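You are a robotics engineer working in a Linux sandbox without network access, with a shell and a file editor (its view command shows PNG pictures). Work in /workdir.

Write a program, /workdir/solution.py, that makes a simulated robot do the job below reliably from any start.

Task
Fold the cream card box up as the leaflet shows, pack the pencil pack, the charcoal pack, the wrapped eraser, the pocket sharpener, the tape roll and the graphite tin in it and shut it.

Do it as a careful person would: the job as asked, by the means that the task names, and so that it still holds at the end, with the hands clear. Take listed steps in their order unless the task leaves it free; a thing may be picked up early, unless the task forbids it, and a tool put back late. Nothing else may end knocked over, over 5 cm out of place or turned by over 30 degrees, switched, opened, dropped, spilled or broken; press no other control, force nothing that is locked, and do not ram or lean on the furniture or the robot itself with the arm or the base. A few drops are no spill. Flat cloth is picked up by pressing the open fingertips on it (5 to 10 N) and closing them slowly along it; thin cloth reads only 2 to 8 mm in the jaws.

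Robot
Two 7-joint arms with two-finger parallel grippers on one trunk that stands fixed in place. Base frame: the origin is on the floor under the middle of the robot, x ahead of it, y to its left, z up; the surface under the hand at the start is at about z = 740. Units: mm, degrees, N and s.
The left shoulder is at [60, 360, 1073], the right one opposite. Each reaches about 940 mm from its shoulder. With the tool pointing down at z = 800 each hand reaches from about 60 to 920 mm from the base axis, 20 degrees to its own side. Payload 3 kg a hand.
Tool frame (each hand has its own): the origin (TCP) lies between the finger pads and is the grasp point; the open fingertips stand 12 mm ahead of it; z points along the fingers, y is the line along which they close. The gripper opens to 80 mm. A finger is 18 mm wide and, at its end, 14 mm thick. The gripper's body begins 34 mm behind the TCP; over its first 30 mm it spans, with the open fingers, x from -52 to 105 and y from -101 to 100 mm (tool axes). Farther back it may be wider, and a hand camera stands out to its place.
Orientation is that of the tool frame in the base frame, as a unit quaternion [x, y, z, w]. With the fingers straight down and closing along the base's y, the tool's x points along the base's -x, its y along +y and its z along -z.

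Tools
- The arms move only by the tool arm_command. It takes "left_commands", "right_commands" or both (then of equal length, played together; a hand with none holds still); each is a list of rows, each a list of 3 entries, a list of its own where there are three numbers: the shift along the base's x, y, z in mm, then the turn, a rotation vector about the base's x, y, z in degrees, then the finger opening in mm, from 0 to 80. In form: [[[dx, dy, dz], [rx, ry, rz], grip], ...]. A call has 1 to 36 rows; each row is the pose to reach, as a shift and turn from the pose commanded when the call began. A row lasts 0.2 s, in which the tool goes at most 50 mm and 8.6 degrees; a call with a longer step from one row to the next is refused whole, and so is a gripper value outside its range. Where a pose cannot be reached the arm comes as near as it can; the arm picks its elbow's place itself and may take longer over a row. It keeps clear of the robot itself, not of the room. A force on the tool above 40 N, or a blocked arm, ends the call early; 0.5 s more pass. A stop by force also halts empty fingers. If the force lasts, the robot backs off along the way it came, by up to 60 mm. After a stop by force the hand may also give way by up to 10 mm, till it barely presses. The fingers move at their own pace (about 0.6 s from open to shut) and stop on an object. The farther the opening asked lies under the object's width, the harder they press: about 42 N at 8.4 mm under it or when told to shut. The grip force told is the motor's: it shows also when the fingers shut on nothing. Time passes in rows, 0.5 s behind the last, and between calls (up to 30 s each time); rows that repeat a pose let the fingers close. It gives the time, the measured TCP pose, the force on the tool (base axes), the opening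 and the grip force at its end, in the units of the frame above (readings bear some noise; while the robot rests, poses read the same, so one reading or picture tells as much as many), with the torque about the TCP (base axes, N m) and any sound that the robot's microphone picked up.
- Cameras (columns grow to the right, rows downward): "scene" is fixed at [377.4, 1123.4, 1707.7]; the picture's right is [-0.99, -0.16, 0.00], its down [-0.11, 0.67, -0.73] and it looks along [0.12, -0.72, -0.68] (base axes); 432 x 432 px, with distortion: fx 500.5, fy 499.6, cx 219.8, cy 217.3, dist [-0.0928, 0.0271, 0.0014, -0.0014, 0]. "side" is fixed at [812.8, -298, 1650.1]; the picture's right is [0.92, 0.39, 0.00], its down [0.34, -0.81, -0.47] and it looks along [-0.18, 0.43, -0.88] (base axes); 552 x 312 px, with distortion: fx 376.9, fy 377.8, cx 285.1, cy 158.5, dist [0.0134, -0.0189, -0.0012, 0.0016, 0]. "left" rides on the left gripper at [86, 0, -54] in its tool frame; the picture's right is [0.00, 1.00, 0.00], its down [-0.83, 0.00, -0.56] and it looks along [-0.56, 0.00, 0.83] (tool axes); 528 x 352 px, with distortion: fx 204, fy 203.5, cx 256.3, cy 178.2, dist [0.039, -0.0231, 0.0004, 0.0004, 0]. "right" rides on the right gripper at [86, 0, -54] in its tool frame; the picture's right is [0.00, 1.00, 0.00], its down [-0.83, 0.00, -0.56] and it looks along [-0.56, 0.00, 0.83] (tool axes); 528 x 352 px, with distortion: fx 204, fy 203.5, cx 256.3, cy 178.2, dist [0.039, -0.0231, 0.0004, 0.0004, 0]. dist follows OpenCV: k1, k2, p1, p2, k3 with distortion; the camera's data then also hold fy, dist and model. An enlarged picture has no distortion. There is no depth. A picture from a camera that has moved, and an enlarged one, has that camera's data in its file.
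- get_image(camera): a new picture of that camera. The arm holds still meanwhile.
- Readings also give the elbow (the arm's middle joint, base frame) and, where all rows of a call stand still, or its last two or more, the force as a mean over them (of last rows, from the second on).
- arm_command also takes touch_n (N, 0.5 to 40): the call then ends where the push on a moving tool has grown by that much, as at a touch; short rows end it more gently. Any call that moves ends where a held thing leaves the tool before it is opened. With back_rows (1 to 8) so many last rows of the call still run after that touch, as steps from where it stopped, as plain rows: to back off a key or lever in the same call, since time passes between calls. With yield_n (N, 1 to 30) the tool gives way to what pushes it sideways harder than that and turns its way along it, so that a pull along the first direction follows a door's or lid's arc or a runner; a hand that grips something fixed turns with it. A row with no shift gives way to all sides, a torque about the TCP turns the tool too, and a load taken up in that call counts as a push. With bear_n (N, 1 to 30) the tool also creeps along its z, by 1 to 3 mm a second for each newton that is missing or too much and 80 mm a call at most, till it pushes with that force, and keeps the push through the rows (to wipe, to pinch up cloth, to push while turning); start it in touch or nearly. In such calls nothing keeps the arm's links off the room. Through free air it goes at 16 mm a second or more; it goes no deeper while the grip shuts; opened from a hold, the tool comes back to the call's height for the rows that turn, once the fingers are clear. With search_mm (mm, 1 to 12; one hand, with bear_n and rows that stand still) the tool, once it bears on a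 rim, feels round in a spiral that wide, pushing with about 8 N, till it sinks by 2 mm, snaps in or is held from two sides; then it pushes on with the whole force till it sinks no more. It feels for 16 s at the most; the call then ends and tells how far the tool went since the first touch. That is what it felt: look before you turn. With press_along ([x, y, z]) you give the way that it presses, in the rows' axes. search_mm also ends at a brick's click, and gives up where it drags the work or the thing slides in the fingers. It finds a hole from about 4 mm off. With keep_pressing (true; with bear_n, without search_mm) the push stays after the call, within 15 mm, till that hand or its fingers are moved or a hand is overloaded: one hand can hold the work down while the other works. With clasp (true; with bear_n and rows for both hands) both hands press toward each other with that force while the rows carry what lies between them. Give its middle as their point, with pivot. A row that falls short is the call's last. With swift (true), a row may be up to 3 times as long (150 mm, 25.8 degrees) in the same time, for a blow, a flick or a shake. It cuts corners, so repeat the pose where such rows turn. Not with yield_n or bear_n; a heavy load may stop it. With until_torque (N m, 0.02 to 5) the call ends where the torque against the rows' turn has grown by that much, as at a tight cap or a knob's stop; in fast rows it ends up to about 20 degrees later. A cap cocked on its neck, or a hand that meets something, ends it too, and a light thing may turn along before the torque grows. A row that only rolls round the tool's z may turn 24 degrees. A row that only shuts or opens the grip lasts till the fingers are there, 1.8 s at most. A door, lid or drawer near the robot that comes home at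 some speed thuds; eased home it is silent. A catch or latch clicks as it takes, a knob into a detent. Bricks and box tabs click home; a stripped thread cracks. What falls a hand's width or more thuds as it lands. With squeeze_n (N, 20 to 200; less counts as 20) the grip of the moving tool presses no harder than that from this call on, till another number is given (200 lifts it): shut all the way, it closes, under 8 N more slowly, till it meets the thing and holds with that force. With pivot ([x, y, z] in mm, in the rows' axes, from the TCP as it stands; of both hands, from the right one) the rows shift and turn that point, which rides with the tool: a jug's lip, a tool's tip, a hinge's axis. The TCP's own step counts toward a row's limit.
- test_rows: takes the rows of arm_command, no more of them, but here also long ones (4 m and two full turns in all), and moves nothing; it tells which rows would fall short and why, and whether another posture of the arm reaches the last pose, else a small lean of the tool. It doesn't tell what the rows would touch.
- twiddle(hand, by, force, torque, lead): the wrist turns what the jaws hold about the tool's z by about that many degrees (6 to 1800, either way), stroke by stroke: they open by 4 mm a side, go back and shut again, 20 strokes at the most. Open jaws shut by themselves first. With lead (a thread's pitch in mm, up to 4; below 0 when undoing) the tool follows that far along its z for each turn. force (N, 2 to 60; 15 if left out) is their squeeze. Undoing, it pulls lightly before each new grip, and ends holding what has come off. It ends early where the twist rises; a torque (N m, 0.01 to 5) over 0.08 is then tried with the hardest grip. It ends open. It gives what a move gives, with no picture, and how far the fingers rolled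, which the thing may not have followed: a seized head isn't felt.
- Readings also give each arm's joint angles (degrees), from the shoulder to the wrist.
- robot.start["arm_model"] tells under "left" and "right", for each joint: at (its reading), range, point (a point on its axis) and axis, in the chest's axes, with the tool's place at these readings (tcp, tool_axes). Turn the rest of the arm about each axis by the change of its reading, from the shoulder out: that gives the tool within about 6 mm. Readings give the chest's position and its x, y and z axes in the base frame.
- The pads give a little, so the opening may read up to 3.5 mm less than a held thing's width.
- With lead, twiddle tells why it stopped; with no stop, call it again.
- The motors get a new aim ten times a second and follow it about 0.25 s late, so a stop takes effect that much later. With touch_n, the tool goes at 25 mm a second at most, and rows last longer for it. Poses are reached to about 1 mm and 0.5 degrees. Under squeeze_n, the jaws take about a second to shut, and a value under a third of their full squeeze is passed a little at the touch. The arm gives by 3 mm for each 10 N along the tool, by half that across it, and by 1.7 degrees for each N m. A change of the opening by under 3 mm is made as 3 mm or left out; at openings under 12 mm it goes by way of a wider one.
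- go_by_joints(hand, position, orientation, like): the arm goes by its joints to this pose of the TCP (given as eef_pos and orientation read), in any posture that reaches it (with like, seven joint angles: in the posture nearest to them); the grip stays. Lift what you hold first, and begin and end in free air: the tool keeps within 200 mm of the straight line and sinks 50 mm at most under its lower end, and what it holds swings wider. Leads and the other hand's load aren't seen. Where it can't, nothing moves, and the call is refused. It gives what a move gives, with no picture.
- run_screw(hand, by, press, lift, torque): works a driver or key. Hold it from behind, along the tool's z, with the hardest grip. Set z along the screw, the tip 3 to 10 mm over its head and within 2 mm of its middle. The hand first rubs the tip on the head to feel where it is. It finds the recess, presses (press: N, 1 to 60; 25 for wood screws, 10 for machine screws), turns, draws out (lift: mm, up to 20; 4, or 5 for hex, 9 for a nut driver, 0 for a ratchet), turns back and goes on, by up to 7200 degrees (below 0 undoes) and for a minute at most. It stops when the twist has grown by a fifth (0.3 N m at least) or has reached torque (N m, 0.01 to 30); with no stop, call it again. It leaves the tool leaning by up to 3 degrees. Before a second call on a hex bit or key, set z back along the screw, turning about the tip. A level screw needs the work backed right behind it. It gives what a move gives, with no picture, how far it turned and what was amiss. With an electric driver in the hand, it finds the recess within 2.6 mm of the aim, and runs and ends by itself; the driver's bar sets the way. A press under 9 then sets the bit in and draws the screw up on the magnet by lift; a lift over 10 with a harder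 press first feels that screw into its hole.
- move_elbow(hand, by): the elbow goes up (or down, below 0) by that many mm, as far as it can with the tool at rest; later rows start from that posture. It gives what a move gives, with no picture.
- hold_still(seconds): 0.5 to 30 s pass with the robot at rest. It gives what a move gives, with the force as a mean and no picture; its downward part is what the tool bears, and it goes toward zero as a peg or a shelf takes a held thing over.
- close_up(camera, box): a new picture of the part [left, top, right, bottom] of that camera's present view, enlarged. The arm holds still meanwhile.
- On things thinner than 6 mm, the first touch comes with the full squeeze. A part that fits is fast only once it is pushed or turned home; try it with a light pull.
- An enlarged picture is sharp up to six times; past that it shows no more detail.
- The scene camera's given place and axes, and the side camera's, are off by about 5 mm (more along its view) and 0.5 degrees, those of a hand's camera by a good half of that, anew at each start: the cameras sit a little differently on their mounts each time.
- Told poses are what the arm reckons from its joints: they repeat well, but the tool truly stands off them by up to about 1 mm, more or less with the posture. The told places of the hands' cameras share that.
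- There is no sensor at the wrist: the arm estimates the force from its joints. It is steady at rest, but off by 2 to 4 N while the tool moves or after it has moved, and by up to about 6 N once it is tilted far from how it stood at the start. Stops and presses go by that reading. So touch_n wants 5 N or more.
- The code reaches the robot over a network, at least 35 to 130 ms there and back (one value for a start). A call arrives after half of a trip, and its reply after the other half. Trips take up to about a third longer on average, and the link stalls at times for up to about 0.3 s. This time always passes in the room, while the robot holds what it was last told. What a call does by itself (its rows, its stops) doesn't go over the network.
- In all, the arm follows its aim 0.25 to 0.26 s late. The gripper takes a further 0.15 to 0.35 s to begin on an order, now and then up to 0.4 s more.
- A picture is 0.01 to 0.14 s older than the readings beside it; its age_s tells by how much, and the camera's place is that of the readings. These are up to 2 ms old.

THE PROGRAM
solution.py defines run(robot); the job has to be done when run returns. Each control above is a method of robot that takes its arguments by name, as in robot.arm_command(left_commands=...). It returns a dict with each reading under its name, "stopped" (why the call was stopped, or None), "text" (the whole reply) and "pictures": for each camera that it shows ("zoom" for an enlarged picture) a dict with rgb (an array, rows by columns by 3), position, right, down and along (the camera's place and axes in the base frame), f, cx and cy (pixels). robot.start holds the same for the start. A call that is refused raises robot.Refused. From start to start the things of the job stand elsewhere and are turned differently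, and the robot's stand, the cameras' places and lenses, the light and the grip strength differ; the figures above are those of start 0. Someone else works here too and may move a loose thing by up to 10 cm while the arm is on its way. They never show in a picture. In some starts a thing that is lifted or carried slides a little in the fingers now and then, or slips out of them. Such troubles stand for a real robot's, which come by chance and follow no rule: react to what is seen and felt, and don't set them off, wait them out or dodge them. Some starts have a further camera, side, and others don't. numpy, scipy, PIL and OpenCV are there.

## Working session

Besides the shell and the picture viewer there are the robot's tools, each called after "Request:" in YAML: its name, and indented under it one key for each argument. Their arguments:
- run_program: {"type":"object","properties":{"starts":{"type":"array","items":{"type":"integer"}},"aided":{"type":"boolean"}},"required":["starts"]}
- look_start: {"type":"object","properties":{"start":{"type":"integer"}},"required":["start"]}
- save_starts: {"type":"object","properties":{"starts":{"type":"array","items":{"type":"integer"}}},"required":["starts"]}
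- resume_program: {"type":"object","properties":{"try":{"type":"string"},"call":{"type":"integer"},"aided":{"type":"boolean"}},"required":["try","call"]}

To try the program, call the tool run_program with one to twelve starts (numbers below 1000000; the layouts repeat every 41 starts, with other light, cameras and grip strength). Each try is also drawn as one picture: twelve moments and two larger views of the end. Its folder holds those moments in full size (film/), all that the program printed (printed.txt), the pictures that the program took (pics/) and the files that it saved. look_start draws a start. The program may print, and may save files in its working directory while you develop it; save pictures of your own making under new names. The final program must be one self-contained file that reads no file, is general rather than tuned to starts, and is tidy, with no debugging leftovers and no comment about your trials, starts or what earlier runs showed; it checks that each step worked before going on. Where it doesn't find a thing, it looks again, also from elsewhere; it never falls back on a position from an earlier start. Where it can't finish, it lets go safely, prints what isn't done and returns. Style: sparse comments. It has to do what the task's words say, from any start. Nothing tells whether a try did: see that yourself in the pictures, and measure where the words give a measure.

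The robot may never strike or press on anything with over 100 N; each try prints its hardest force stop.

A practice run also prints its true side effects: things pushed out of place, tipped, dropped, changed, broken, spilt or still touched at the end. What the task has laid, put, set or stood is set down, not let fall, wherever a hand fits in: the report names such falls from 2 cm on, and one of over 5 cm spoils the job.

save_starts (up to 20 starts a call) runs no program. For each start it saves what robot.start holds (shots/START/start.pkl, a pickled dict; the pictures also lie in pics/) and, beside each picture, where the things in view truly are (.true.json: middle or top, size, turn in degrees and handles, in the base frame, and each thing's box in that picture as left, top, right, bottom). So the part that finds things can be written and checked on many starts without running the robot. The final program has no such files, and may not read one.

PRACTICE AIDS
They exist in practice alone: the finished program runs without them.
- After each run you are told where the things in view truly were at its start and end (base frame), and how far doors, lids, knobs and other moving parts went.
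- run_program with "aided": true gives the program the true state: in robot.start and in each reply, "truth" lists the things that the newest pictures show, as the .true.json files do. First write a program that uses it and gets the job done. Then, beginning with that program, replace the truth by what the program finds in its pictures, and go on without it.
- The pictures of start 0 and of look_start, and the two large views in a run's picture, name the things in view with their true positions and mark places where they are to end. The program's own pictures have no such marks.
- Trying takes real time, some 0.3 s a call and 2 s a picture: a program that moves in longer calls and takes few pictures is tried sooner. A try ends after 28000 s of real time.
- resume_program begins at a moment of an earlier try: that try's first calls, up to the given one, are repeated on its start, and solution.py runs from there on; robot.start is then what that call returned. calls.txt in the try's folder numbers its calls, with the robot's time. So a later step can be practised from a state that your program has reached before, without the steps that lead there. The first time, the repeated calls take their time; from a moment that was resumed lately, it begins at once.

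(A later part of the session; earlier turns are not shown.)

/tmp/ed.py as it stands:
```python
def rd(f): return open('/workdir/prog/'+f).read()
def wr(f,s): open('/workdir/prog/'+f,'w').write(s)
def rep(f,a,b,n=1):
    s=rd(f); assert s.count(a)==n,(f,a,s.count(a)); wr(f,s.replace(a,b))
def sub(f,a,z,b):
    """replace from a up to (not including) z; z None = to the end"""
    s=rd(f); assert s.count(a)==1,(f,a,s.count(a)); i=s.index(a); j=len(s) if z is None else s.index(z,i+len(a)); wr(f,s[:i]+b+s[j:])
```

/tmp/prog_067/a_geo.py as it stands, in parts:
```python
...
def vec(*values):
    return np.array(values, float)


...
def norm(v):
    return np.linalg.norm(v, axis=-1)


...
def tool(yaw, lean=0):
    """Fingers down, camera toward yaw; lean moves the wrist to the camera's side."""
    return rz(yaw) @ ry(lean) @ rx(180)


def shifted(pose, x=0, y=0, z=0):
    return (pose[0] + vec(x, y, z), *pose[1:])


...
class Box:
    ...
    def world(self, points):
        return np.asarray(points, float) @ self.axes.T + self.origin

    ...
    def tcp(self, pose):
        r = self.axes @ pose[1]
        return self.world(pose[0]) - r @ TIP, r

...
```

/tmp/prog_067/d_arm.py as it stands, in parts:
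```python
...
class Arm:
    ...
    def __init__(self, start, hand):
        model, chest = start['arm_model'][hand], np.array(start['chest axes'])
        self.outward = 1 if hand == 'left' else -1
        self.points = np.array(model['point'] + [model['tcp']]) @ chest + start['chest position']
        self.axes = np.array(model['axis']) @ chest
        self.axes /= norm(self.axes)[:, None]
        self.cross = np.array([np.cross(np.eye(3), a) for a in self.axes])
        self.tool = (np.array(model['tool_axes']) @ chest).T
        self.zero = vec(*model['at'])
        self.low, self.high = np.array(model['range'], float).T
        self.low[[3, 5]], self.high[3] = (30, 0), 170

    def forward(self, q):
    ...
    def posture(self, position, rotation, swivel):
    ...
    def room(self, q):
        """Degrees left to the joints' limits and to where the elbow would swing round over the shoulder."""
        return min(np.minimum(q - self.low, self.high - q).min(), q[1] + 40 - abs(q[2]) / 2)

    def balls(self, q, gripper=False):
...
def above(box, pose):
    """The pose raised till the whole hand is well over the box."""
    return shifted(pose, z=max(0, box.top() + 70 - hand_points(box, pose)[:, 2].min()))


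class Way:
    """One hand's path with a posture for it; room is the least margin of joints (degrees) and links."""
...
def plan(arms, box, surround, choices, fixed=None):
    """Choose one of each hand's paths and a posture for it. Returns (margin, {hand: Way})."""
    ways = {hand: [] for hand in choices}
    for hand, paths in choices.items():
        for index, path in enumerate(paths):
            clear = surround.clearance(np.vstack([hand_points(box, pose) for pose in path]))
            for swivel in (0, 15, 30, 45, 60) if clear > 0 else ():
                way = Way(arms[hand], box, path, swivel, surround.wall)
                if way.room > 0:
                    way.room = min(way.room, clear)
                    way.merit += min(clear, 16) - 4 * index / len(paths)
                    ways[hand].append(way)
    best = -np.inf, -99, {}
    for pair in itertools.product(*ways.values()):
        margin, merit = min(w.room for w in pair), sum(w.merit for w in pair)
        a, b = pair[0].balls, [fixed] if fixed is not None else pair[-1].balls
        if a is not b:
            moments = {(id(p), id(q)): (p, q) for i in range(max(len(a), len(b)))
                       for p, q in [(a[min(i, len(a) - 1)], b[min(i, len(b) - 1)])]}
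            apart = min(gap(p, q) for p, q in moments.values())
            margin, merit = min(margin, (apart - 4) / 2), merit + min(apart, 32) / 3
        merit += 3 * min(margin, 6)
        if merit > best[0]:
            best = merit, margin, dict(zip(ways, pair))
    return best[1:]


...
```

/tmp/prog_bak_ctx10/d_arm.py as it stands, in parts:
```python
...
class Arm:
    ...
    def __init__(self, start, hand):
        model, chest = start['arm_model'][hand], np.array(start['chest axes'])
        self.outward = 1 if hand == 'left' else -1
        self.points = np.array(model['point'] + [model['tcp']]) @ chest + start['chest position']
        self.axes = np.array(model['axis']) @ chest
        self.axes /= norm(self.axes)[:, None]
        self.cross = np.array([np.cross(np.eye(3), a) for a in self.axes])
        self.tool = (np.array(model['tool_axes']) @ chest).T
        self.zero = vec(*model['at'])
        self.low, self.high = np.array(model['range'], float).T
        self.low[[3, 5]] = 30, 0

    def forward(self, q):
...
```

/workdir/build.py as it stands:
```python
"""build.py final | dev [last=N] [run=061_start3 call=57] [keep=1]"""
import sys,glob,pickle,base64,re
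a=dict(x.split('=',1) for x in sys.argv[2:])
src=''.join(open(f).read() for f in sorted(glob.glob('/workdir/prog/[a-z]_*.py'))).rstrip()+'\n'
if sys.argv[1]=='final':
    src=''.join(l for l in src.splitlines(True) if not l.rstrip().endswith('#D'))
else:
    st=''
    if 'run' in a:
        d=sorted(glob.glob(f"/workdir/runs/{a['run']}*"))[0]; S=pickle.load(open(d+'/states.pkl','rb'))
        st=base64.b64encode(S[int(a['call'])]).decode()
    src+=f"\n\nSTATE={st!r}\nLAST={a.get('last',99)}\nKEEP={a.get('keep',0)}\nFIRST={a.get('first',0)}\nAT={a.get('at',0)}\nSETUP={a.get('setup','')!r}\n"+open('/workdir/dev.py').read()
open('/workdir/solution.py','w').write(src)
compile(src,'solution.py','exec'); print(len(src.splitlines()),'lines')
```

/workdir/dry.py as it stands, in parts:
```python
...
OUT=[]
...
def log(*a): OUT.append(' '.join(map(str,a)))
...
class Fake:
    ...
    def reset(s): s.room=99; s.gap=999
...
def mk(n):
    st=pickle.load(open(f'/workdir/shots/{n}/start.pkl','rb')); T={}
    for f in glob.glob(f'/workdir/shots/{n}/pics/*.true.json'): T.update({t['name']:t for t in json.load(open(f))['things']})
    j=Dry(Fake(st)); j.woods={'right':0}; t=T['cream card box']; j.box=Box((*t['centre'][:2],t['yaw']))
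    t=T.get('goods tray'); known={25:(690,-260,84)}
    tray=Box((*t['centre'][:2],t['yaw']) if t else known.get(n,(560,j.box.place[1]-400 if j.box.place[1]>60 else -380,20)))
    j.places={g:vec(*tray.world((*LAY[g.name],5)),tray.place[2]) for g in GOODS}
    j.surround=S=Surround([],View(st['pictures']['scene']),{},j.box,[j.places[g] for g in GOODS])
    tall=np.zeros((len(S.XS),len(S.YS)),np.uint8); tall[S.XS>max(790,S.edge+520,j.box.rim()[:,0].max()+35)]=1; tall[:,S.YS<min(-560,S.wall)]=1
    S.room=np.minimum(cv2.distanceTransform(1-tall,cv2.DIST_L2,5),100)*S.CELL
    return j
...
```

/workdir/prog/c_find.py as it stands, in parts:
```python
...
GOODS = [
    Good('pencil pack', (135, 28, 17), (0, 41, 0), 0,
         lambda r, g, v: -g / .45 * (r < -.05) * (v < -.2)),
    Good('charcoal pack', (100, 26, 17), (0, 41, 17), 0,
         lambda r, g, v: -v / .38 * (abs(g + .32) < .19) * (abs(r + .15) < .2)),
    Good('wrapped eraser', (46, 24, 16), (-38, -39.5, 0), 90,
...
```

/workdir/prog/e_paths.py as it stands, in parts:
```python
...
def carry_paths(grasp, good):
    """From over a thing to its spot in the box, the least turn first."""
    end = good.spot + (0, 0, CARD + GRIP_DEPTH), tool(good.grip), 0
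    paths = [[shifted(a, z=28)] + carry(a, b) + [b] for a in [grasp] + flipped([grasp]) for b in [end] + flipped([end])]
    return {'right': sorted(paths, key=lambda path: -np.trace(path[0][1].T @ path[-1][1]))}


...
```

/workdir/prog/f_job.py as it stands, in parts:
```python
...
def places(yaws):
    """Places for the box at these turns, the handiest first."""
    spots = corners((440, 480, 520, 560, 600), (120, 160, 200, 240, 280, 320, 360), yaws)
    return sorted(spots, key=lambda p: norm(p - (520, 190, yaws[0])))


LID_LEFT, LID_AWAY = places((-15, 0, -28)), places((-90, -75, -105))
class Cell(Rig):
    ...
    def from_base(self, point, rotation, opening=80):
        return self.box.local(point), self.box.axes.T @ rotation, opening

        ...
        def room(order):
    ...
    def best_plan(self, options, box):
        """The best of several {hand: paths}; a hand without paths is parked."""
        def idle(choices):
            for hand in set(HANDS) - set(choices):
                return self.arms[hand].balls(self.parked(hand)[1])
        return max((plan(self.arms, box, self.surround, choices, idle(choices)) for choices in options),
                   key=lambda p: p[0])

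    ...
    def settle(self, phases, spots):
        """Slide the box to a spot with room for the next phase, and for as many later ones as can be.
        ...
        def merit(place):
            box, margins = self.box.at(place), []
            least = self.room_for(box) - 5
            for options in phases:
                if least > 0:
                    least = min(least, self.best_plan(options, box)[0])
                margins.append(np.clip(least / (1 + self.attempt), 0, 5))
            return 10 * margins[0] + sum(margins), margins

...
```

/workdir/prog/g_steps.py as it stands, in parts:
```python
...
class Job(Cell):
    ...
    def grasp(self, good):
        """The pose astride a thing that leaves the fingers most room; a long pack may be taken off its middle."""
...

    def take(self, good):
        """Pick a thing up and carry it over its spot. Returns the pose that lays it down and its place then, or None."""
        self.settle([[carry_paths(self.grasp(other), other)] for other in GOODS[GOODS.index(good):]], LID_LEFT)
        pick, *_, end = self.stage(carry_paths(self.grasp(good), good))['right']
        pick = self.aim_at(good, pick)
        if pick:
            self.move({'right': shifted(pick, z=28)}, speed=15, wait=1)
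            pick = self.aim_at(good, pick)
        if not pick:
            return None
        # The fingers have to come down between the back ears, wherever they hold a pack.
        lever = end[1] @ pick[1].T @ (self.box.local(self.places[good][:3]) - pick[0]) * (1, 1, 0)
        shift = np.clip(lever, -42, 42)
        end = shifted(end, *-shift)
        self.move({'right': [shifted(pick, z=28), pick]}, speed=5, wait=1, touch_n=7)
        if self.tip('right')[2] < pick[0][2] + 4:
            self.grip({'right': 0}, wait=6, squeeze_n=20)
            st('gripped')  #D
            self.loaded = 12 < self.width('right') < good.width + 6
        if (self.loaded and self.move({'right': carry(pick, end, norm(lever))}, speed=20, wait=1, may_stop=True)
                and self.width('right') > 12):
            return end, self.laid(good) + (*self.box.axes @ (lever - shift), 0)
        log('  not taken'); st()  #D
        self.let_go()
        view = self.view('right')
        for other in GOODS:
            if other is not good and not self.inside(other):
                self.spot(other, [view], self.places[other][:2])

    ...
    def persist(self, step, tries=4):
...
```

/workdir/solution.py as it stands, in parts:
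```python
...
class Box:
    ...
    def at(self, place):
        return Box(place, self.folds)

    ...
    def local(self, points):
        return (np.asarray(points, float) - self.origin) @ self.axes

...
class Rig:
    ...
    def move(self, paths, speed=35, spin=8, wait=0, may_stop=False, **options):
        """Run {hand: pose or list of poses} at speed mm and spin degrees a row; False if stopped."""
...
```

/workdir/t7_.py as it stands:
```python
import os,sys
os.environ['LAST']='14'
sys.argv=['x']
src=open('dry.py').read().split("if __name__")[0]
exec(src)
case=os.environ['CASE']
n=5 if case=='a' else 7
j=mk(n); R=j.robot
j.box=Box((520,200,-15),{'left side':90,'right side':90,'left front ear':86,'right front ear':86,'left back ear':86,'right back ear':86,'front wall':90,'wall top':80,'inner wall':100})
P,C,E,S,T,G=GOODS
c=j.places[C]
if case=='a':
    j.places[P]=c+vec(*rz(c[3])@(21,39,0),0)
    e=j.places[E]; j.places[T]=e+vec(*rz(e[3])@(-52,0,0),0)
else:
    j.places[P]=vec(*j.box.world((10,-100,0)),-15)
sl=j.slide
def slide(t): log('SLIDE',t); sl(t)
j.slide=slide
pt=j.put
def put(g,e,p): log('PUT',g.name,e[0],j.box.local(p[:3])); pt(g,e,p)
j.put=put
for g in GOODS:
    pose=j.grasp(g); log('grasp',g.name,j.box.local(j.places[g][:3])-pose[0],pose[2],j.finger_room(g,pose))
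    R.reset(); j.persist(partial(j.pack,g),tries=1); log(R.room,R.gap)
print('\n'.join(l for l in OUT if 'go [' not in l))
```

```bash
cd /workdir; cat > t8_.py <<'E'
import os,sys
sys.argv=['x']
exec(open('dry.py').read().split("if __name__")[0])
j=mk(28); R=j.robot
A=j.arms['right']; print(R.start['arm_model']['right']['range'])
j.box=Box((520,200,-15),{'left side':90,'right side':90,'left front ear':86,'right front ear':86,'left back ear':86,'right back ear':86,'front wall':90,'wall top':80,'inner wall':100})
G=GOODS[-1]; print(j.places[G])
for xy in ((369,-288),(350,-320),(330,-360)):
  j.places[G]=vec(*xy,745,-147)
  for yaw in (-57,33):
    pose=j.from_base(j.places[G][:3]+(0,0,6),tool(yaw),57)
    for path in carry_paths(pose,G)['right'][:2]:
        print(xy,yaw,[ (sw,round(Way(A,j.box,path,sw,j.surround.wall).room)) for sw in (0,15,30,45,60,75,90)])
    for p in (above(j.box,pose),shifted(pose,z=28),pose):
        for sw in (0,30,60): 
            q=A.posture(*j.box.tcp(p),sw); print('   ',p[0][2].round(),sw,q if q is None else q.round(), '' if q is None else round(A.room(q)))
    break
for n in range(40):
    j=mk(n); print(n,round(j.surround.edge),round(min(norm(p[:2]-(60,-360)) for p in j.places.values())),round(max(norm(p[:2]-(60,-360)) for p in j.places.values())),end=' | ')
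E
OMP_NUM_THREADS=1 python3 t8_.py
```

```text
[[-164.0, 164.0], [-99.0, 99.0], [-164.0, 164.0], [6.0, 174.0], [-164.0, 164.0], [-33.0, 179.0], [-209.0, 119.0]]
[ 368.8 -288.6  745.  -146. ]
(369, -288) -57 [(0, -1), (15, -1), (30, 0), (45, -4), (60, -17), (75, -99), (90, -42)]
(369, -288) -57 [(0, -31), (15, -35), (30, -40), (45, -43), (60, -42), (75, -99), (90, -55)]
    130.0 0 [  13.  -17.    0.  171.   -0.   26. -110.] -1
    130.0 30 [ -11.  -18.   30.  170.   20.   27. -124.] 0
    130.0 60 [ -35.  -27.   60.  168.   44.   34. -140.] -17
    39.0 0 [  13.    7.    0.  169.   -0.    4. -110.] 1
    39.0 30 [-29.  10.  30. 166. -44.   7. -79.] 4
    39.0 60 [-65.  22.  60. 162. -72.  20. -59.] 8
    11.0 0 [  13.   15.    0.  167.    0.   -2. -110.] -2
    11.0 30 [-34.  21.  30. 159. -75.  10. -54.] 10
    11.0 60 [-70.  39.  60. 158. -90.  33. -49.] 12
(350, -320) -57 [(0, -5), (15, -5), (30, -4), (45, -9), (60, -23), (75, -99), (90, -51)]
(350, -320) -57 [(0, -31), (15, -34), (30, -35), (45, -38), (60, -46), (75, -99), (90, -56)]
    130.0 0 [   8.  -21.    0.  175.   -0.   26. -115.] -5
    130.0 30 [ -14.  -23.   30.  174.   25.   28. -131.] -4
    130.0 60 [ -37.  -33.   60.  172.   51.   38. -149.] -23
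    39.0 0 [   8.    6.    0.  173.   -0.    1. -115.] -3
    39.0 30 [-35.   7.  30. 170. -45.   5. -84.] 0
    39.0 60 [-72.  19.  60. 166. -74.  17. -63.] 4
    11.0 0 [   8.   14.    0.  171.    0.   -5. -115.] -5
    11.0 30 [-42.  20.  30. 162. -83.  10. -53.] 8
    11.0 60 [-77.  37.  60. 161. -94.  32. -52.] 9
(330, -360) -57 [(0, -9), (15, -9), (30, -8), (45, -14), (60, -29), (75, -99), (90, -54)]
(330, -360) -57 [(0, -30), (15, -28), (30, -28), (45, -29), (60, -41), (75, -99), (90, -56)]
    130.0 0 [  -0.  -26.    0.  179.   -0.   27. -123.] -9
    130.0 30 [ -20.  -28.   30.  178.   29.   29. -142.] -8
    130.0 60 [ -42.  -39.   60.  175.   55.   42. -159.] -29
    39.0 0 [  -0.    4.    0.  177.   -0.   -1. -123.] -7
    39.0 30 [-46.   6.  30. 173. -51.   4. -88.] -3
    39.0 60 [-82.  15.  60. 169. -77.  13. -69.] 1
    11.0 0 [  -0.   13.    0.  175.    0.   -8. -123.] -8
    11.0 30 [-52.  19.  30. 164. -91.   9. -55.] 6
    11.0 60 [ -49.   38.   60.  160.   88.  -32. -205.] -32
0 337 419 589 | 1 362 465 658 | 2 312 436 628 | 3 367 530 683 | 4 282 325 516 | 5 282 366 557 | 6 372 483 586 | 7 422 435 624 | 8 272 415 596 | 9 252 499 611 | 10 287 468 566 | 11 372 548 645 | 12 297 480 584 | 13 392 584 708 | 14 267 490 682 | 15 212 480 584 | 16 377 440 543 | 17 377 485 587 | 18 332 451 573 | 19 217 355 540 | 20 432 574 686 | 21 392 430 527 | 22 382 459 567 | 23 332 435 534 | 24 377 487 667 | 25 387 547 740 | 26 267 470 578 | 27 367 467 577 | 28 267 317 457 | 29 292 400 513 | 30 222 368 561 | 31 377 383 575 | 32 277 475 664 | 33 322 486 674 | 34 302 469 584 | 35 422 538 725 | 36 287 435 595 | 37 222 374 489 | 38 317 520 632 | 39 392 403 561 | 
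```

```bash
cd /workdir; python3 - <<'E'
exec(open('/tmp/ed.py').read())
rep('d_arm.py',"""        self.low[[3, 5]], self.high[3] = (30, 0), 170
""","""        self.low[[3, 5]] = 30, 0
""")
rep('d_arm.py',"""        return min(np.minimum(q - self.low, self.high - q).min(), q[1] + 40 - abs(q[2]) / 2)
""","""        folded = self.high[3] - q[3]
        return min(np.minimum(q - self.low, self.high - q).min(), max(folded - 4, folded / 4), q[1] + 40 - abs(q[2]) / 2)
""")
rep('d_arm.py',"""            for swivel in (0, 15, 30, 45, 60) if clear > 0 else ():
""","""            if len(path) == 1 and path[0][0][2] < 6:
                # A hand that holds the card down needs the table under it.
                clear = min(clear, box.world(path[0][0])[0] + 25 - surround.edge)
            for swivel in (0, 15, 30, 45, 60) if clear > 0 else ():
""")
s=open('dry.py').read().replace("known={25:(690,-260,84)}","known={25:(690,-260,84),40:(744,-308,19)}"); open('dry.py','w').write(s)
E
grep -n "\.high\|\.low\b" prog/*.py; nproc; OMP_NUM_THREADS=1 timeout 200 python3 dry.py 40 69 4 7 20 35 13 21 39 25 22 19
```

```text
prog/d_arm.py:18:        self.low, self.high = np.array(model['range'], float).T
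prog/d_arm.py:19:        self.low[[3, 5]] = 30, 0
prog/d_arm.py:51:            middle = (self.low[6] + self.high[6]) / 2
prog/d_arm.py:57:        folded = self.high[3] - q[3]
prog/d_arm.py:58:        return min(np.minimum(q - self.low, self.high - q).min(), max(folded - 4, folded / 4), q[1] + 40 - abs(q[2]) / 2)
2
40 edge 427 t 803 cpu 21 >520,200,-90 >560,200,-15 >520,200,-90 >560,200,-15 
69 edge 272 t 810 cpu 20 >520,200,-15 >520,200,0 [13:r-2g185] >520,200,-90 >520,200,-15 
4 edge 282 t 792 cpu 19 >520,200,-15 >520,200,0 [13:r-1g186] >520,200,-90 >520,200,-15 
7 edge 422 t 799 cpu 19 >520,200,0 >520,200,-90 >520,200,0 
20 edge 432 t 786 cpu 25 >520,200,-90 >560,200,-15 
35 edge 422 t 787 cpu 20 >520,200,-90 >560,200,-15 >520,200,-90 >520,200,0 
13 edge 392 t 786 cpu 18 >520,200,-15 >520,200,-90 >520,200,-15 
21 edge 392 t 782 cpu 18 >520,200,-15 >520,200,-90 >520,200,-15 
39 edge 392 t 804 cpu 18 >520,200,-90 >520,200,-15 >520,200,-90 >520,200,-15 
25 edge 387 t 783 cpu 17 >520,200,-15 >520,200,-90 >520,200,-15 
22 edge 382 t 838 cpu 27 >520,200,-90 >520,200,-15 >520,200,-90 >520,200,-15 
19 edge 217 t 809 cpu 19 >440,200,-105 >520,200,-15 >480,200,-90 >520,200,-15 
```

```bash
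cd /workdir; cat > t9_.py <<'E'
import os,sys
n=int(sys.argv[1]); sys.argv=['x']
exec(open('dry.py').read().split("if __name__")[0])
j=mk(n); R=j.robot
j.box=Box((520,200,-15),{'left side':90,'right side':90,'left front ear':86,'right front ear':86,'left back ear':86,'right back ear':86,'front wall':90,'wall top':80,'inner wall':100})
ac=R.arm_command
def A(**k):
    r=ac(**k); q=R.q['right']
    if q[3]>160: log('    ',R.cmd['right'][0].round(),q.round(),round(R.arms['right'].room(q),1))
    return r
R.arm_command=A
for g in GOODS:
    R.reset(); log('==',g.name,j.places[g]); j.persist(partial(j.pack,g),tries=1); log(R.room,R.gap)
print('\n'.join(l for l in OUT if 'go [' not in l))
E
(OMP_NUM_THREADS=1 python3 t9_.py 69 > /tmp/a.txt 2>&1 & OMP_NUM_THREADS=1 python3 t9_.py 4 > /tmp/b.txt 2>&1; wait); cat /tmp/a.txt; tail -22 /tmp/b.txt; ls -d runs/*start4 runs/*start45 runs/*start28
```

```text
== pencil pack [ 511.7 -417.7  745.  -147. ]
  stage 13 [-23.   4.  15. 146.  -2.  30. -39.]
12.89685067881821 143.93021481171235
== charcoal pack [ 486.4 -360.2  745.  -147. ]
  stage 13 [-15.   0.  15. 152.  -0.  28. -33.]
9.891166995380555 143.93524343810208
== wrapped eraser [ 485.  -288.4  745.  -147. ]
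  stage 13 [  -6.    1.   15.  151.   -1.   28. -113.]
10.365385439820244 173.95836947506524
== pocket sharpener [ 404.5 -340.7  745.  -147. ]
  stage 4 [ -23.  -13.   30.  166.   15.   26. -130.]
     [ 404. -341.  882.] [ -23.  -13.   30.  166.   15.   26. -130.] 4.1
     [ 404. -341.  791.] [ -24.   11.   20.  163.  -28.    8. -100.] 6.7
     [ 404. -341.  763.] [-13.  17.   7. 160. -39.   3. -91.] 3.2
     [ 404. -341.  763.] [-13.  17.   7. 160. -39.   3. -91.] 3.2
3.184610127253632 216.64007743471876
== tape roll [ 450.1 -234.7  745.  -147. ]
  stage 13 [ -26.   -3.   45.  155.    4.   28. -108.]
12.099771790885212 145.29983983994464
== graphite tin [ 369.6 -287.   745.  -147. ]
  settle 55.0 [520. 200.   0.]
  routes [(24, 4), (24, 4), (24, 4)] now 25
  stage 37 [  34.   33.   15.  102.  -11.   47. -110.]
  stage 1 [   1.  -17.   15.  171.   10.   26. -116.]
     [ 370. -287.  882.] [   1.  -17.   15.  171.   10.   26. -116.] 0.8
     [ 370. -287.  791.] [ -2.   8.  10. 169. -16.   4. -99.] 1.3
     [ 370. -287.  763.] [ 10.  15.  -2. 166. -22.  -2. -93.] -1.6
     [ 370. -287.  763.] [ 10.  15.  -2. 166. -22.  -2. -93.] -1.6
-1.6334509523276537 185.4658249002938
  stage 13 [ -4.   6.  15. 145.  -3.  30. -63.]
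13.70668551306632 143.8580258277645
== wrapped eraser [ 464.4 -218.7  745.  -104. ]
  stage 13 [   4.    1.   15.  151.   -0.   28. -146.]
10.098887926818382 173.91393369514105
== pocket sharpener [ 441.2 -311.8  745.  -104. ]
  stage 11 [ -21.   -6.   30.  159.    7.   27. -164.]
7.061026739935623 216.62671847765142
== tape roll [ 402.3 -203.2  745.  -104. ]
  stage 9 [  11.   -7.   15.  160.    4.   26. -144.]
     [ 402. -203.  882.] [  11.   -7.   15.  160.    4.   26. -144.] 9.6
4.71483592557343 145.35286110577897
== graphite tin [ 379.1 -296.3  745.  -104. ]
  settle 55.0 [520. 200.   0.]
  routes [(24, 4), (24, 4), (24, 4)] now 25
  stage 37 [  34.   33.   15.  102.  -11.   47. -110.]
  stage 1 [  -1.  -15.   15.  169.    9.   26. -161.]
     [ 379. -296.  882.] [  -1.  -15.   15.  169.    9.   26. -161.] 1.2
     [ 379. -296.  791.] [  -3.    8.   10.  167.  -16.    5. -144.] 2.7
     [ 379. -296.  763.] [   7.   16.   -1.  165.  -22.   -1. -139.] -0.8
     [ 379. -296.  763.] [   7.   16.   -1.  165.  -22.   -1. -139.] -0.8
-0.8091374092671804 185.69986319052083
runs/066_start45
ls: cannot access 'runs/*start4': No such file or directory
ls: cannot access 'runs/*start28': No such file or directory
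```

```bash
cd /workdir; python3 - <<'E'
exec(open('/tmp/ed.py').read())
rep('f_job.py',"""                    least = min(least, self.best_plan(options, box)[0])
""","""                    least = min(least, self.best_plan(options(box) if callable(options) else options, box)[0])
""")
rep('g_steps.py','''    def take(self, good):
''','''    def carries(self, good):
        """The options for carrying a thing from where it lies, as a function of the box's place."""
        point, rotation, opening = self.grasp(good)
        point, rotation = self.box.world(point), self.box.axes @ rotation
        return lambda box: [carry_paths((box.local(point), box.axes.T @ rotation, opening), good)]

    def take(self, good):
''')
rep('g_steps.py','''        self.settle([[carry_paths(self.grasp(other), other)] for other in GOODS[GOODS.index(good):]], LID_LEFT)
''','''        self.settle([self.carries(good)], LID_LEFT)
''')
E
(CASE=b OMP_NUM_THREADS=1 timeout 100 python3 t7_.py > /tmp/b.txt 2>&1 & OMP_NUM_THREADS=1 python3 t9_.py 69 > /tmp/a.txt 2>&1; wait); tail -8 /tmp/a.txt; head -12 /tmp/b.txt; OMP_NUM_THREADS=1 timeout 150 python3 dry.py 0 2 8 10 16 24; python3 build.py final; python3 -m py_compile solution.py; awk 'length>130' solution.py
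```

```text
== graphite tin [ 369.6 -287.   745.  -147. ]
  settle 9.0 None
  stage 1 [   1.  -17.   15.  171.   10.   26. -116.]
     [ 370. -287.  882.] [   1.  -17.   15.  171.   10.   26. -116.] 0.8
     [ 370. -287.  791.] [ -2.   8.  10. 169. -16.   4. -99.] 1.3
     [ 370. -287.  763.] [ 10.  15.  -2. 166. -22.  -2. -93.] -1.6
     [ 370. -287.  763.] [ 10.  15.  -2. 166. -22.  -2. -93.] -1.6
-1.633450952384833 192.3338717391482
grasp pencil pack [-61.5   0.   -6. ] 35 -3.4999999999999716
  settle 55.0 [520. 240.   0.]
SLIDE [520. 240.   0.]
  routes [(-8, 4), (-8, 4), (-8, 4)] now -8
  stage 37 [  34.   33.   15.  102.  -11.   47. -110.]
  stage 16 [  32.   30.   15.  107.  -11.   44. -112.]
PUT pencil pack [ 0.  41.   8.6] [ 0.  41.   2.6]
16.152988534780583 110.69418152396796
grasp charcoal pack [ 0.  0. -6.] 43 13.199999999999942
  stage 13 [ -5.  19.  15. 125.  -8.  37. -78.]
PUT charcoal pack [ 0.  41.  25.6] [ 0.  41.  19.6]
14.901299360637246 110.65161384345197
0 edge 337 t 777 cpu 16 >520,240,-15 >520,200,-90 >520,200,-15 
2 edge 312 t 783 cpu 14 >520,200,-15 >520,200,-90 >520,200,-15 
8 edge 272 t 800 cpu 15 >520,200,-15 >520,200,-90 >520,200,-15 
10 edge 287 t 784 cpu 16 [2:r15g5] >520,200,-15 >480,200,-90 >520,200,-15 
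16 edge 377 t 849 cpu 31 >520,200,-90 >520,200,-15 >520,200,-90 >520,200,-15 
24 edge 377 t 829 cpu 27 >520,200,-90 >520,240,-15 >520,200,-90 >520,200,-15 
1761 lines
        self.move({'left': [at({'back wall': 24 + (folds['back wall'] - 24) * u, 'lid': folds['lid'] * u, 'flap': 100 - 41 * u}, 0)
```

```bash
cd /workdir; python3 - <<'E'
exec(open('/tmp/ed.py').read())
rep('g_steps.py',"""        self.move({'left': [at({'back wall': 24 + (folds['back wall'] - 24) * u, 'lid': folds['lid'] * u, 'flap': 100 - 41 * u}, 0)
                            for u in np.linspace(0, 1, 8)[1:]]}, speed=15, spin=7, wait=1)
""","""        back = [{'back wall': 24 + (folds['back wall'] - 24) * u, 'lid': folds['lid'] * u, 'flap': 100 - 41 * u}
                for u in np.linspace(0, 1, 8)[1:]]
        self.move({'left': [at(f, 0) for f in back]}, speed=15, spin=7, wait=1)
""")
E
python3 build.py final; python3 -m py_compile solution.py; diff /tmp/final_068.py solution.py; grep -n "#" solution.py; grep -n "open(\|pickle\|truth" solution.py; OMP_NUM_THREADS=1 timeout 60 python3 dry.py 40 3; cp solution.py /tmp/final_069.py
```

```text
1762 lines
599c599
<         self.low[[3, 5]], self.high[3] = (30, 0), 170
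---
>         self.low[[3, 5]] = 30, 0
637c637,638
<         return min(np.minimum(q - self.low, self.high - q).min(), q[1] + 40 - abs(q[2]) / 2)
---
>         folded = self.high[3] - q[3]
>         return min(np.minimum(q - self.low, self.high - q).min(), max(folded - 4, folded / 4), q[1] + 40 - abs(q[2]) / 2)
698a700,702
>             if len(path) == 1 and path[0][0][2] < 6:
>                 # A hand that holds the card down needs the table under it.
>                 clear = min(clear, box.world(path[0][0])[0] + 25 - surround.edge)
1216c1220
<                     least = min(least, self.best_plan(options, box)[0])
---
>                     least = min(least, self.best_plan(options(box) if callable(options) else options, box)[0])
1513a1518,1523
>     def carries(self, good):
>         """The options for carrying a thing from where it lies, as a function of the box's place."""
>         point, rotation, opening = self.grasp(good)
>         point, rotation = self.box.world(point), self.box.axes @ rotation
>         return lambda box: [carry_paths((box.local(point), box.axes.T @ rotation, opening), good)]
> 
1516c1526
<         self.settle([[carry_paths(self.grasp(other), other)] for other in GOODS[GOODS.index(good):]], LID_LEFT)
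---
>         self.settle([self.carries(good)], LID_LEFT)
1609,1610c1619,1621
<         self.move({'left': [at({'back wall': 24 + (folds['back wall'] - 24) * u, 'lid': folds['lid'] * u, 'flap': 100 - 41 * u}, 0)
<                             for u in np.linspace(0, 1, 8)[1:]]}, speed=15, spin=7, wait=1)
---
>         back = [{'back wall': 24 + (folds['back wall'] - 24) * u, 'lid': folds['lid'] * u, 'flap': 100 - 41 * u}
>                 for u in np.linspace(0, 1, 8)[1:]]
>         self.move({'left': [at(f, 0) for f in back]}, speed=15, spin=7, wait=1)
106:# ---------------------------------------------------------------- the box
211:# ---------------------------------------------------------------- seeing
430:# ---------------------------------------------------------------- the goods and the table
581:# ---------------------------------------------------------------- the arms
701:                # A hand that holds the card down needs the table under it.
792:                # Card that springs about in the fingers ends a call, too.
831:# ---------------------------------------------------------------- hand paths, in the box frame
837:# Fingertip tracks that follow a panel's face as it folds: (distance from the middle, height[, opening]).
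1014:# ---------------------------------------------------------------- looking and getting about
1316:# ---------------------------------------------------------------- the job
1534:        # The fingers have to come down between the back ears, wherever they hold a pack.
40 edge 427 t 803 cpu 18 >520,200,-90 >560,200,-15 >520,200,-90 >560,200,-15 
3 edge 367 t 781 cpu 16 >520,240,-15 >520,200,-90 >520,200,-15 
```

Request:
run_program:
  starts: [81,110,82,84,90,92,98,101,106,107,117,102]

```text
start 81: the program ran to its end; ended at 989 s after 509 calls; force stops 0; side effects: none; picture: runs/070_start81/film.png
truly, at the start (base frame, mm): cream card box middle [592.0, 198.0, 741.0], turned -50.0 degrees; pencil pack middle [713.0, -218.0, 753.0], turned 19.0 degrees; cream card box inside top [593.0, 199.0, 743.0], turned -50.0 degrees; charcoal pack middle [724.0, -280.0, 753.0], turned 19.0 degrees; wrapped eraser middle [707.0, -350.0, 753.0], turned 19.0 degrees; pocket sharpener middle [798.0, -319.0, 755.0], turned 19.0 degrees; tape roll middle [727.0, -411.0, 754.0], turned 19.0 degrees; graphite tin middle [818.0, -380.0, 754.0], turned 19.0 degrees; cream card box inner wall middle [475.0, 99.0, 741.0], turned to -0.0 degrees (shut 90.0, open 0.0); cream card box wall top middle [495.0, 116.0, 741.0], turned to -0.0 degrees (shut 90.0, open 0.0); cream card box front wall middle [515.0, 134.0, 741.0], turned to -0.0 degrees (shut 90.0, open 0.0); cream card box right front ear middle [594.0, 37.0, 741.0], turned to -0.0 degrees (shut 90.0, open 0.0); cream card box left front ear middle [433.0, 228.0, 741.0], turned to -0.0 degrees (shut 90.0, open 0.0); cream card box right side middle [673.0, 102.0, 741.0], turned to 0.0 degrees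 (shut 90.0, open 0.0); cream card box left side middle [512.0, 294.0, 741.0], turned to 0.0 degrees (shut 90.0, open 0.0); cream card box back wall middle [669.0, 263.0, 741.0], turned to -0.0 degrees (shut 90.0, open 0.0)
truly, at the end (base frame, mm): cream card box middle [523.0, 198.0, 741.0], turned -1.0 degrees; pencil pack middle [522.0, 237.0, 751.0], turned -1.0 degrees; cream card box inside top [523.0, 200.0, 743.0], turned -1.0 degrees; charcoal pack middle [522.0, 236.0, 768.0], turned -1.0 degrees; wrapped eraser middle [483.0, 154.0, 751.0], turned -3.0 degrees; pocket sharpener middle [556.0, 155.0, 753.0], turned -3.0 degrees; tape roll middle [483.0, 194.0, 752.0], turned 1.0 degrees; graphite tin middle [558.0, 192.0, 752.0], turned -3.0 degrees; cream card box back wall middle [524.0, 276.0, 765.0], turned to 87.4 degrees (shut 90.0, open 0.0); cream card box left back ear middle [449.0, 274.0, 765.0], turned to 89.4 degrees (shut 90.0, open 0.0); cream card box right back ear middle [599.0, 270.0, 765.0], turned to 89.4 degrees (shut 90.0, open 0.0); cream card box lid middle [523.0, 206.0, 786.0], turned to 94.5 degrees (shut 90.0, open 0.0); cream card box wall top middle [521.0, 125.0, 789.0], turned to 79.5 degrees (shut 90.0, open 0.0); cream card box front wall middle [521.0, 122.0, 765.0], turned to 89.5 degrees (shut 90.0, open 0.0); cream card box inner wall middle [521.0, 129.0, 767.0], turned to 99.5 degrees (shut 90.0, open 0.0); cream card box lid flap middle [521.0, 133.0, 764.0], turned to 85.2 degrees (shut 90.0, open 0.0)
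truly, parts that move: cream card box inner wall turns from 90 (shut) to 0 (open) degrees: -0 at the start, -0 to 109.7 on the way, 99.5 at the end; cream card box wall top turns from 90 (shut) to 0 (open) degrees: -0 at the start, -0 to 97.7 on the way, 79.5 at the end; cream card box front wall turns from 90 (shut) to 0 (open) degrees: -0 at the start, -0 to 90.5 on the way, 89.5 at the end; cream card box right front ear turns from 90 (shut) to 0 (open) degrees: -0 at the start, -61.9 to 151.6 on the way, 89.6 at the end; cream card box left front ear turns from 90 (shut) to 0 (open) degrees: -0 at the start, -62.9 to 151.9 on the way, 89.6 at the end; cream card box right side turns from 90 (shut) to 0 (open) degrees: 0 at the start, 0 to 157 on the way, 90 at the end; cream card box left side turns from 90 (shut) to 0 (open) degrees: 0 at the start, 0 to 157 on the way, 90 at the end; cream card box back wall turns from 90 (shut) to 0 (open) degrees: -0 at the start, -1.7 to 90.6 on the way, 87.4 at the end
The box is folded, packed and shut.

start 110: the program ran to its end; ended at 1008 s after 497 calls; force stops 0; side effects: none; picture: runs/070_start110/film.png
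truly, at the start (base frame, mm): cream card box middle [556.0, 38.0, 741.0], turned -94.0 degrees; pencil pack middle [513.0, -417.0, 753.0], turned -146.0 degrees; cream card box inside top [558.0, 38.0, 743.0], turned -94.0 degrees; charcoal pack middle [487.0, -360.0, 753.0], turned -146.0 degrees; wrapped eraser middle [485.0, -288.0, 753.0], turned -146.0 degrees; pocket sharpener middle [405.0, -341.0, 755.0], turned -146.0 degrees; tape roll middle [449.0, -235.0, 754.0], turned -146.0 degrees; graphite tin middle [369.0, -288.0, 754.0], turned -146.0 degrees; cream card box back wall middle [656.0, 31.0, 741.0], turned to -0.0 degrees (shut 90.0, open 0.0); cream card box right back ear middle [647.0, -94.0, 741.0], turned to 0.0 degrees (shut 90.0, open 0.0); cream card box right side middle [548.0, -87.0, 741.0], turned to 0.0 degrees (shut 90.0, open 0.0); cream card box lid middle [751.0, 24.0, 741.0], turned to 0.0 degrees (shut 90.0, open 0.0); cream card box left back ear middle [664.0, 156.0, 741.0], turned to 0.0 degrees (shut 90.0, open 0.0); cream card box right lid wing middle [746.0, -90.0, 741.0], turned to 0.0 degrees (shut 90.0, open 0.0); cream card box left side middle [565.0, 163.0, 741.0], turned to 0.0 degrees (shut 90.0, open 0.0); cream card box front wall middle [456.0, 45.0, 741.0], turned to -0.0 degrees (shut 90.0, open 0.0)
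truly, at the end (base frame, mm): cream card box middle [513.0, 196.0, 741.0], turned -15.0 degrees; pencil pack middle [520.0, 234.0, 751.0], turned 166.0 degrees; cream card box inside top [514.0, 198.0, 743.0], turned -15.0 degrees; charcoal pack middle [520.0, 233.0, 768.0], turned 166.0 degrees; wrapped eraser middle [465.0, 158.0, 751.0], turned 166.0 degrees; pocket sharpener middle [539.0, 146.0, 753.0], turned 164.0 degrees; tape roll middle [476.0, 200.0, 752.0], turned 167.0 degrees; graphite tin middle [547.0, 182.0, 752.0], turned 164.0 degrees; cream card box back wall middle [533.0, 271.0, 765.0], turned to 87.5 degrees (shut 90.0, open 0.0); cream card box right back ear middle [605.0, 248.0, 765.0], turned to 89.4 degrees (shut 90.0, open 0.0); cream card box left back ear middle [460.0, 286.0, 765.0], turned to 89.4 degrees (shut 90.0, open 0.0); cream card box lid middle [515.0, 203.0, 786.0], turned to 94.9 degrees (shut 90.0, open 0.0); cream card box wall top middle [494.0, 125.0, 789.0], turned to 79.8 degrees (shut 90.0, open 0.0); cream card box front wall middle [493.0, 122.0, 765.0], turned to 89.5 degrees (shut 90.0, open 0.0); cream card box inner wall middle [495.0, 129.0, 767.0], turned to 99.2 degrees (shut 90.0, open 0.0); cream card box lid flap middle [496.0, 133.0, 763.0], turned to 84.8 degrees (shut 90.0, open 0.0)
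truly, parts that move: cream card box back wall turns from 90 (shut) to 0 (open) degrees: -0 at the start, -1.7 to 90.6 on the way, 87.5 at the end; cream card box right back ear turns from 90 (shut) to 0 (open) degrees: 0 at the start, -65.7 to 151.4 on the way, 89.4 at the end; cream card box right side turns from 90 (shut) to 0 (open) degrees: 0 at the start, 0 to 157.4 on the way, 90.1 at the end; cream card box lid turns from 90 (shut) to 0 (open) degrees: 0 at the start, -1.6 to 94.9 on the way, 94.9 at the end; cream card box left back ear turns from 90 (shut) to 0 (open) degrees: 0 at the start, -66.5 to 151.3 on the way, 89.4 at the end; cream card box right lid wing turns from 90 (shut) to 0 (open) degrees: 0 at the start, 0 to 158.1 on the way, 91.3 at the end; cream card box left side turns from 90 (shut) to 0 (open) degrees: 0 at the start, 0 to 157.1 on the way, 90.1 at the end; cream card box front wall turns from 90 (shut) to 0 (open) degrees: -0 at the start, -0 to 90.5 on the way, 89.5 at the end
The box is folded, packed and shut.

start 82: the program ran to its end; ended at 920 s after 479 calls; force stops 0; side effects: none; picture: runs/070_start82/film.png
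truly, at the start (base frame, mm): cream card box middle [589.0, 243.0, 741.0], turned 46.0 degrees; pencil pack middle [607.0, -140.0, 753.0], turned -106.0 degrees; cream card box inside top [588.0, 245.0, 743.0], turned 46.0 degrees; charcoal pack middle [550.0, -114.0, 753.0], turned -106.0 degrees; wrapped eraser middle [502.0, -61.0, 753.0], turned -106.0 degrees; pocket sharpener middle [476.0, -153.0, 755.0], turned -106.0 degrees; tape roll middle [441.0, -43.0, 754.0], turned -106.0 degrees; graphite tin middle [414.0, -136.0, 754.0], turned -106.0 degrees; cream card box back wall middle [517.0, 313.0, 741.0], turned to -0.0 degrees (shut 90.0, open 0.0); cream card box left side middle [503.0, 153.0, 741.0], turned to 0.0 degrees (shut 90.0, open 0.0); cream card box left back ear middle [431.0, 222.0, 741.0], turned to 0.0 degrees (shut 90.0, open 0.0); cream card box front wall middle [662.0, 174.0, 741.0], turned to -0.0 degrees (shut 90.0, open 0.0); cream card box right side middle [676.0, 334.0, 741.0], turned to 0.0 degrees (shut 90.0, open 0.0); cream card box lid middle [448.0, 378.0, 741.0], turned to 0.0 degrees (shut 90.0, open 0.0); cream card box right back ear middle [603.0, 403.0, 741.0], turned to 0.0 degrees (shut 90.0, open 0.0); cream card box wall top middle [681.0, 156.0, 741.0], turned to -0.0 degrees (shut 90.0, open 0.0)
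truly, at the end (base frame, mm): cream card box middle [515.0, 195.0, 741.0], turned -14.0 degrees; pencil pack middle [521.0, 233.0, 751.0], turned 167.0 degrees; cream card box inside top [515.0, 197.0, 743.0], turned -14.0 degrees; charcoal pack middle [524.0, 231.0, 768.0], turned -14.0 degrees; wrapped eraser middle [467.0, 161.0, 751.0], turned 165.0 degrees; pocket sharpener middle [539.0, 147.0, 753.0], turned -15.0 degrees; tape roll middle [476.0, 202.0, 752.0], turned 166.0 degrees; graphite tin middle [549.0, 180.0, 752.0], turned 165.0 degrees; cream card box back wall middle [534.0, 270.0, 765.0], turned to 87.4 degrees (shut 90.0, open 0.0); cream card box right back ear middle [606.0, 248.0, 765.0], turned to 89.4 degrees (shut 90.0, open 0.0); cream card box left back ear middle [460.0, 285.0, 765.0], turned to 89.4 degrees (shut 90.0, open 0.0); cream card box lid middle [517.0, 202.0, 786.0], turned to 94.3 degrees (shut 90.0, open 0.0); cream card box wall top middle [497.0, 124.0, 789.0], turned to 79.8 degrees (shut 90.0, open 0.0); goods tray middle [516.0, -115.0, 746.0], turned -106.0 degrees; cream card box front wall middle [496.0, 121.0, 765.0], turned to 89.5 degrees (shut 90.0, open 0.0); cream card box inner wall middle [498.0, 128.0, 767.0], turned to 99.2 degrees (shut 90.0, open 0.0)
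truly, parts that move: cream card box back wall turns from 90 (shut) to 0 (open) degrees: -0 at the start, -1.1 to 90.6 on the way, 87.4 at the end; cream card box left side turns from 90 (shut) to 0 (open) degrees: 0 at the start, 0 to 157.1 on the way, 90.1 at the end; cream card box left back ear turns from 90 (shut) to 0 (open) degrees: 0 at the start, -64.7 to 151.7 on the way, 89.4 at the end; cream card box front wall turns from 90 (shut) to 0 (open) degrees: -0 at the start, -0 to 90.5 on the way, 89.5 at the end; cream card box right side turns from 90 (shut) to 0 (open) degrees: 0 at the start, 0 to 157.6 on the way, 90.1 at the end; cream card box lid turns from 90 (shut) to 0 (open) degrees: 0 at the start, -1.4 to 94.3 on the way, 94.3 at the end; cream card box right back ear turns from 90 (shut) to 0 (open) degrees: 0 at the start, -65.3 to 152.5 on the way, 89.4 at the end; cream card box wall top turns from 90 (shut) to 0 (open) degrees: -0 at the start, -0 to 98.1 on the way, 79.8 at the end
The box is folded, packed and shut.

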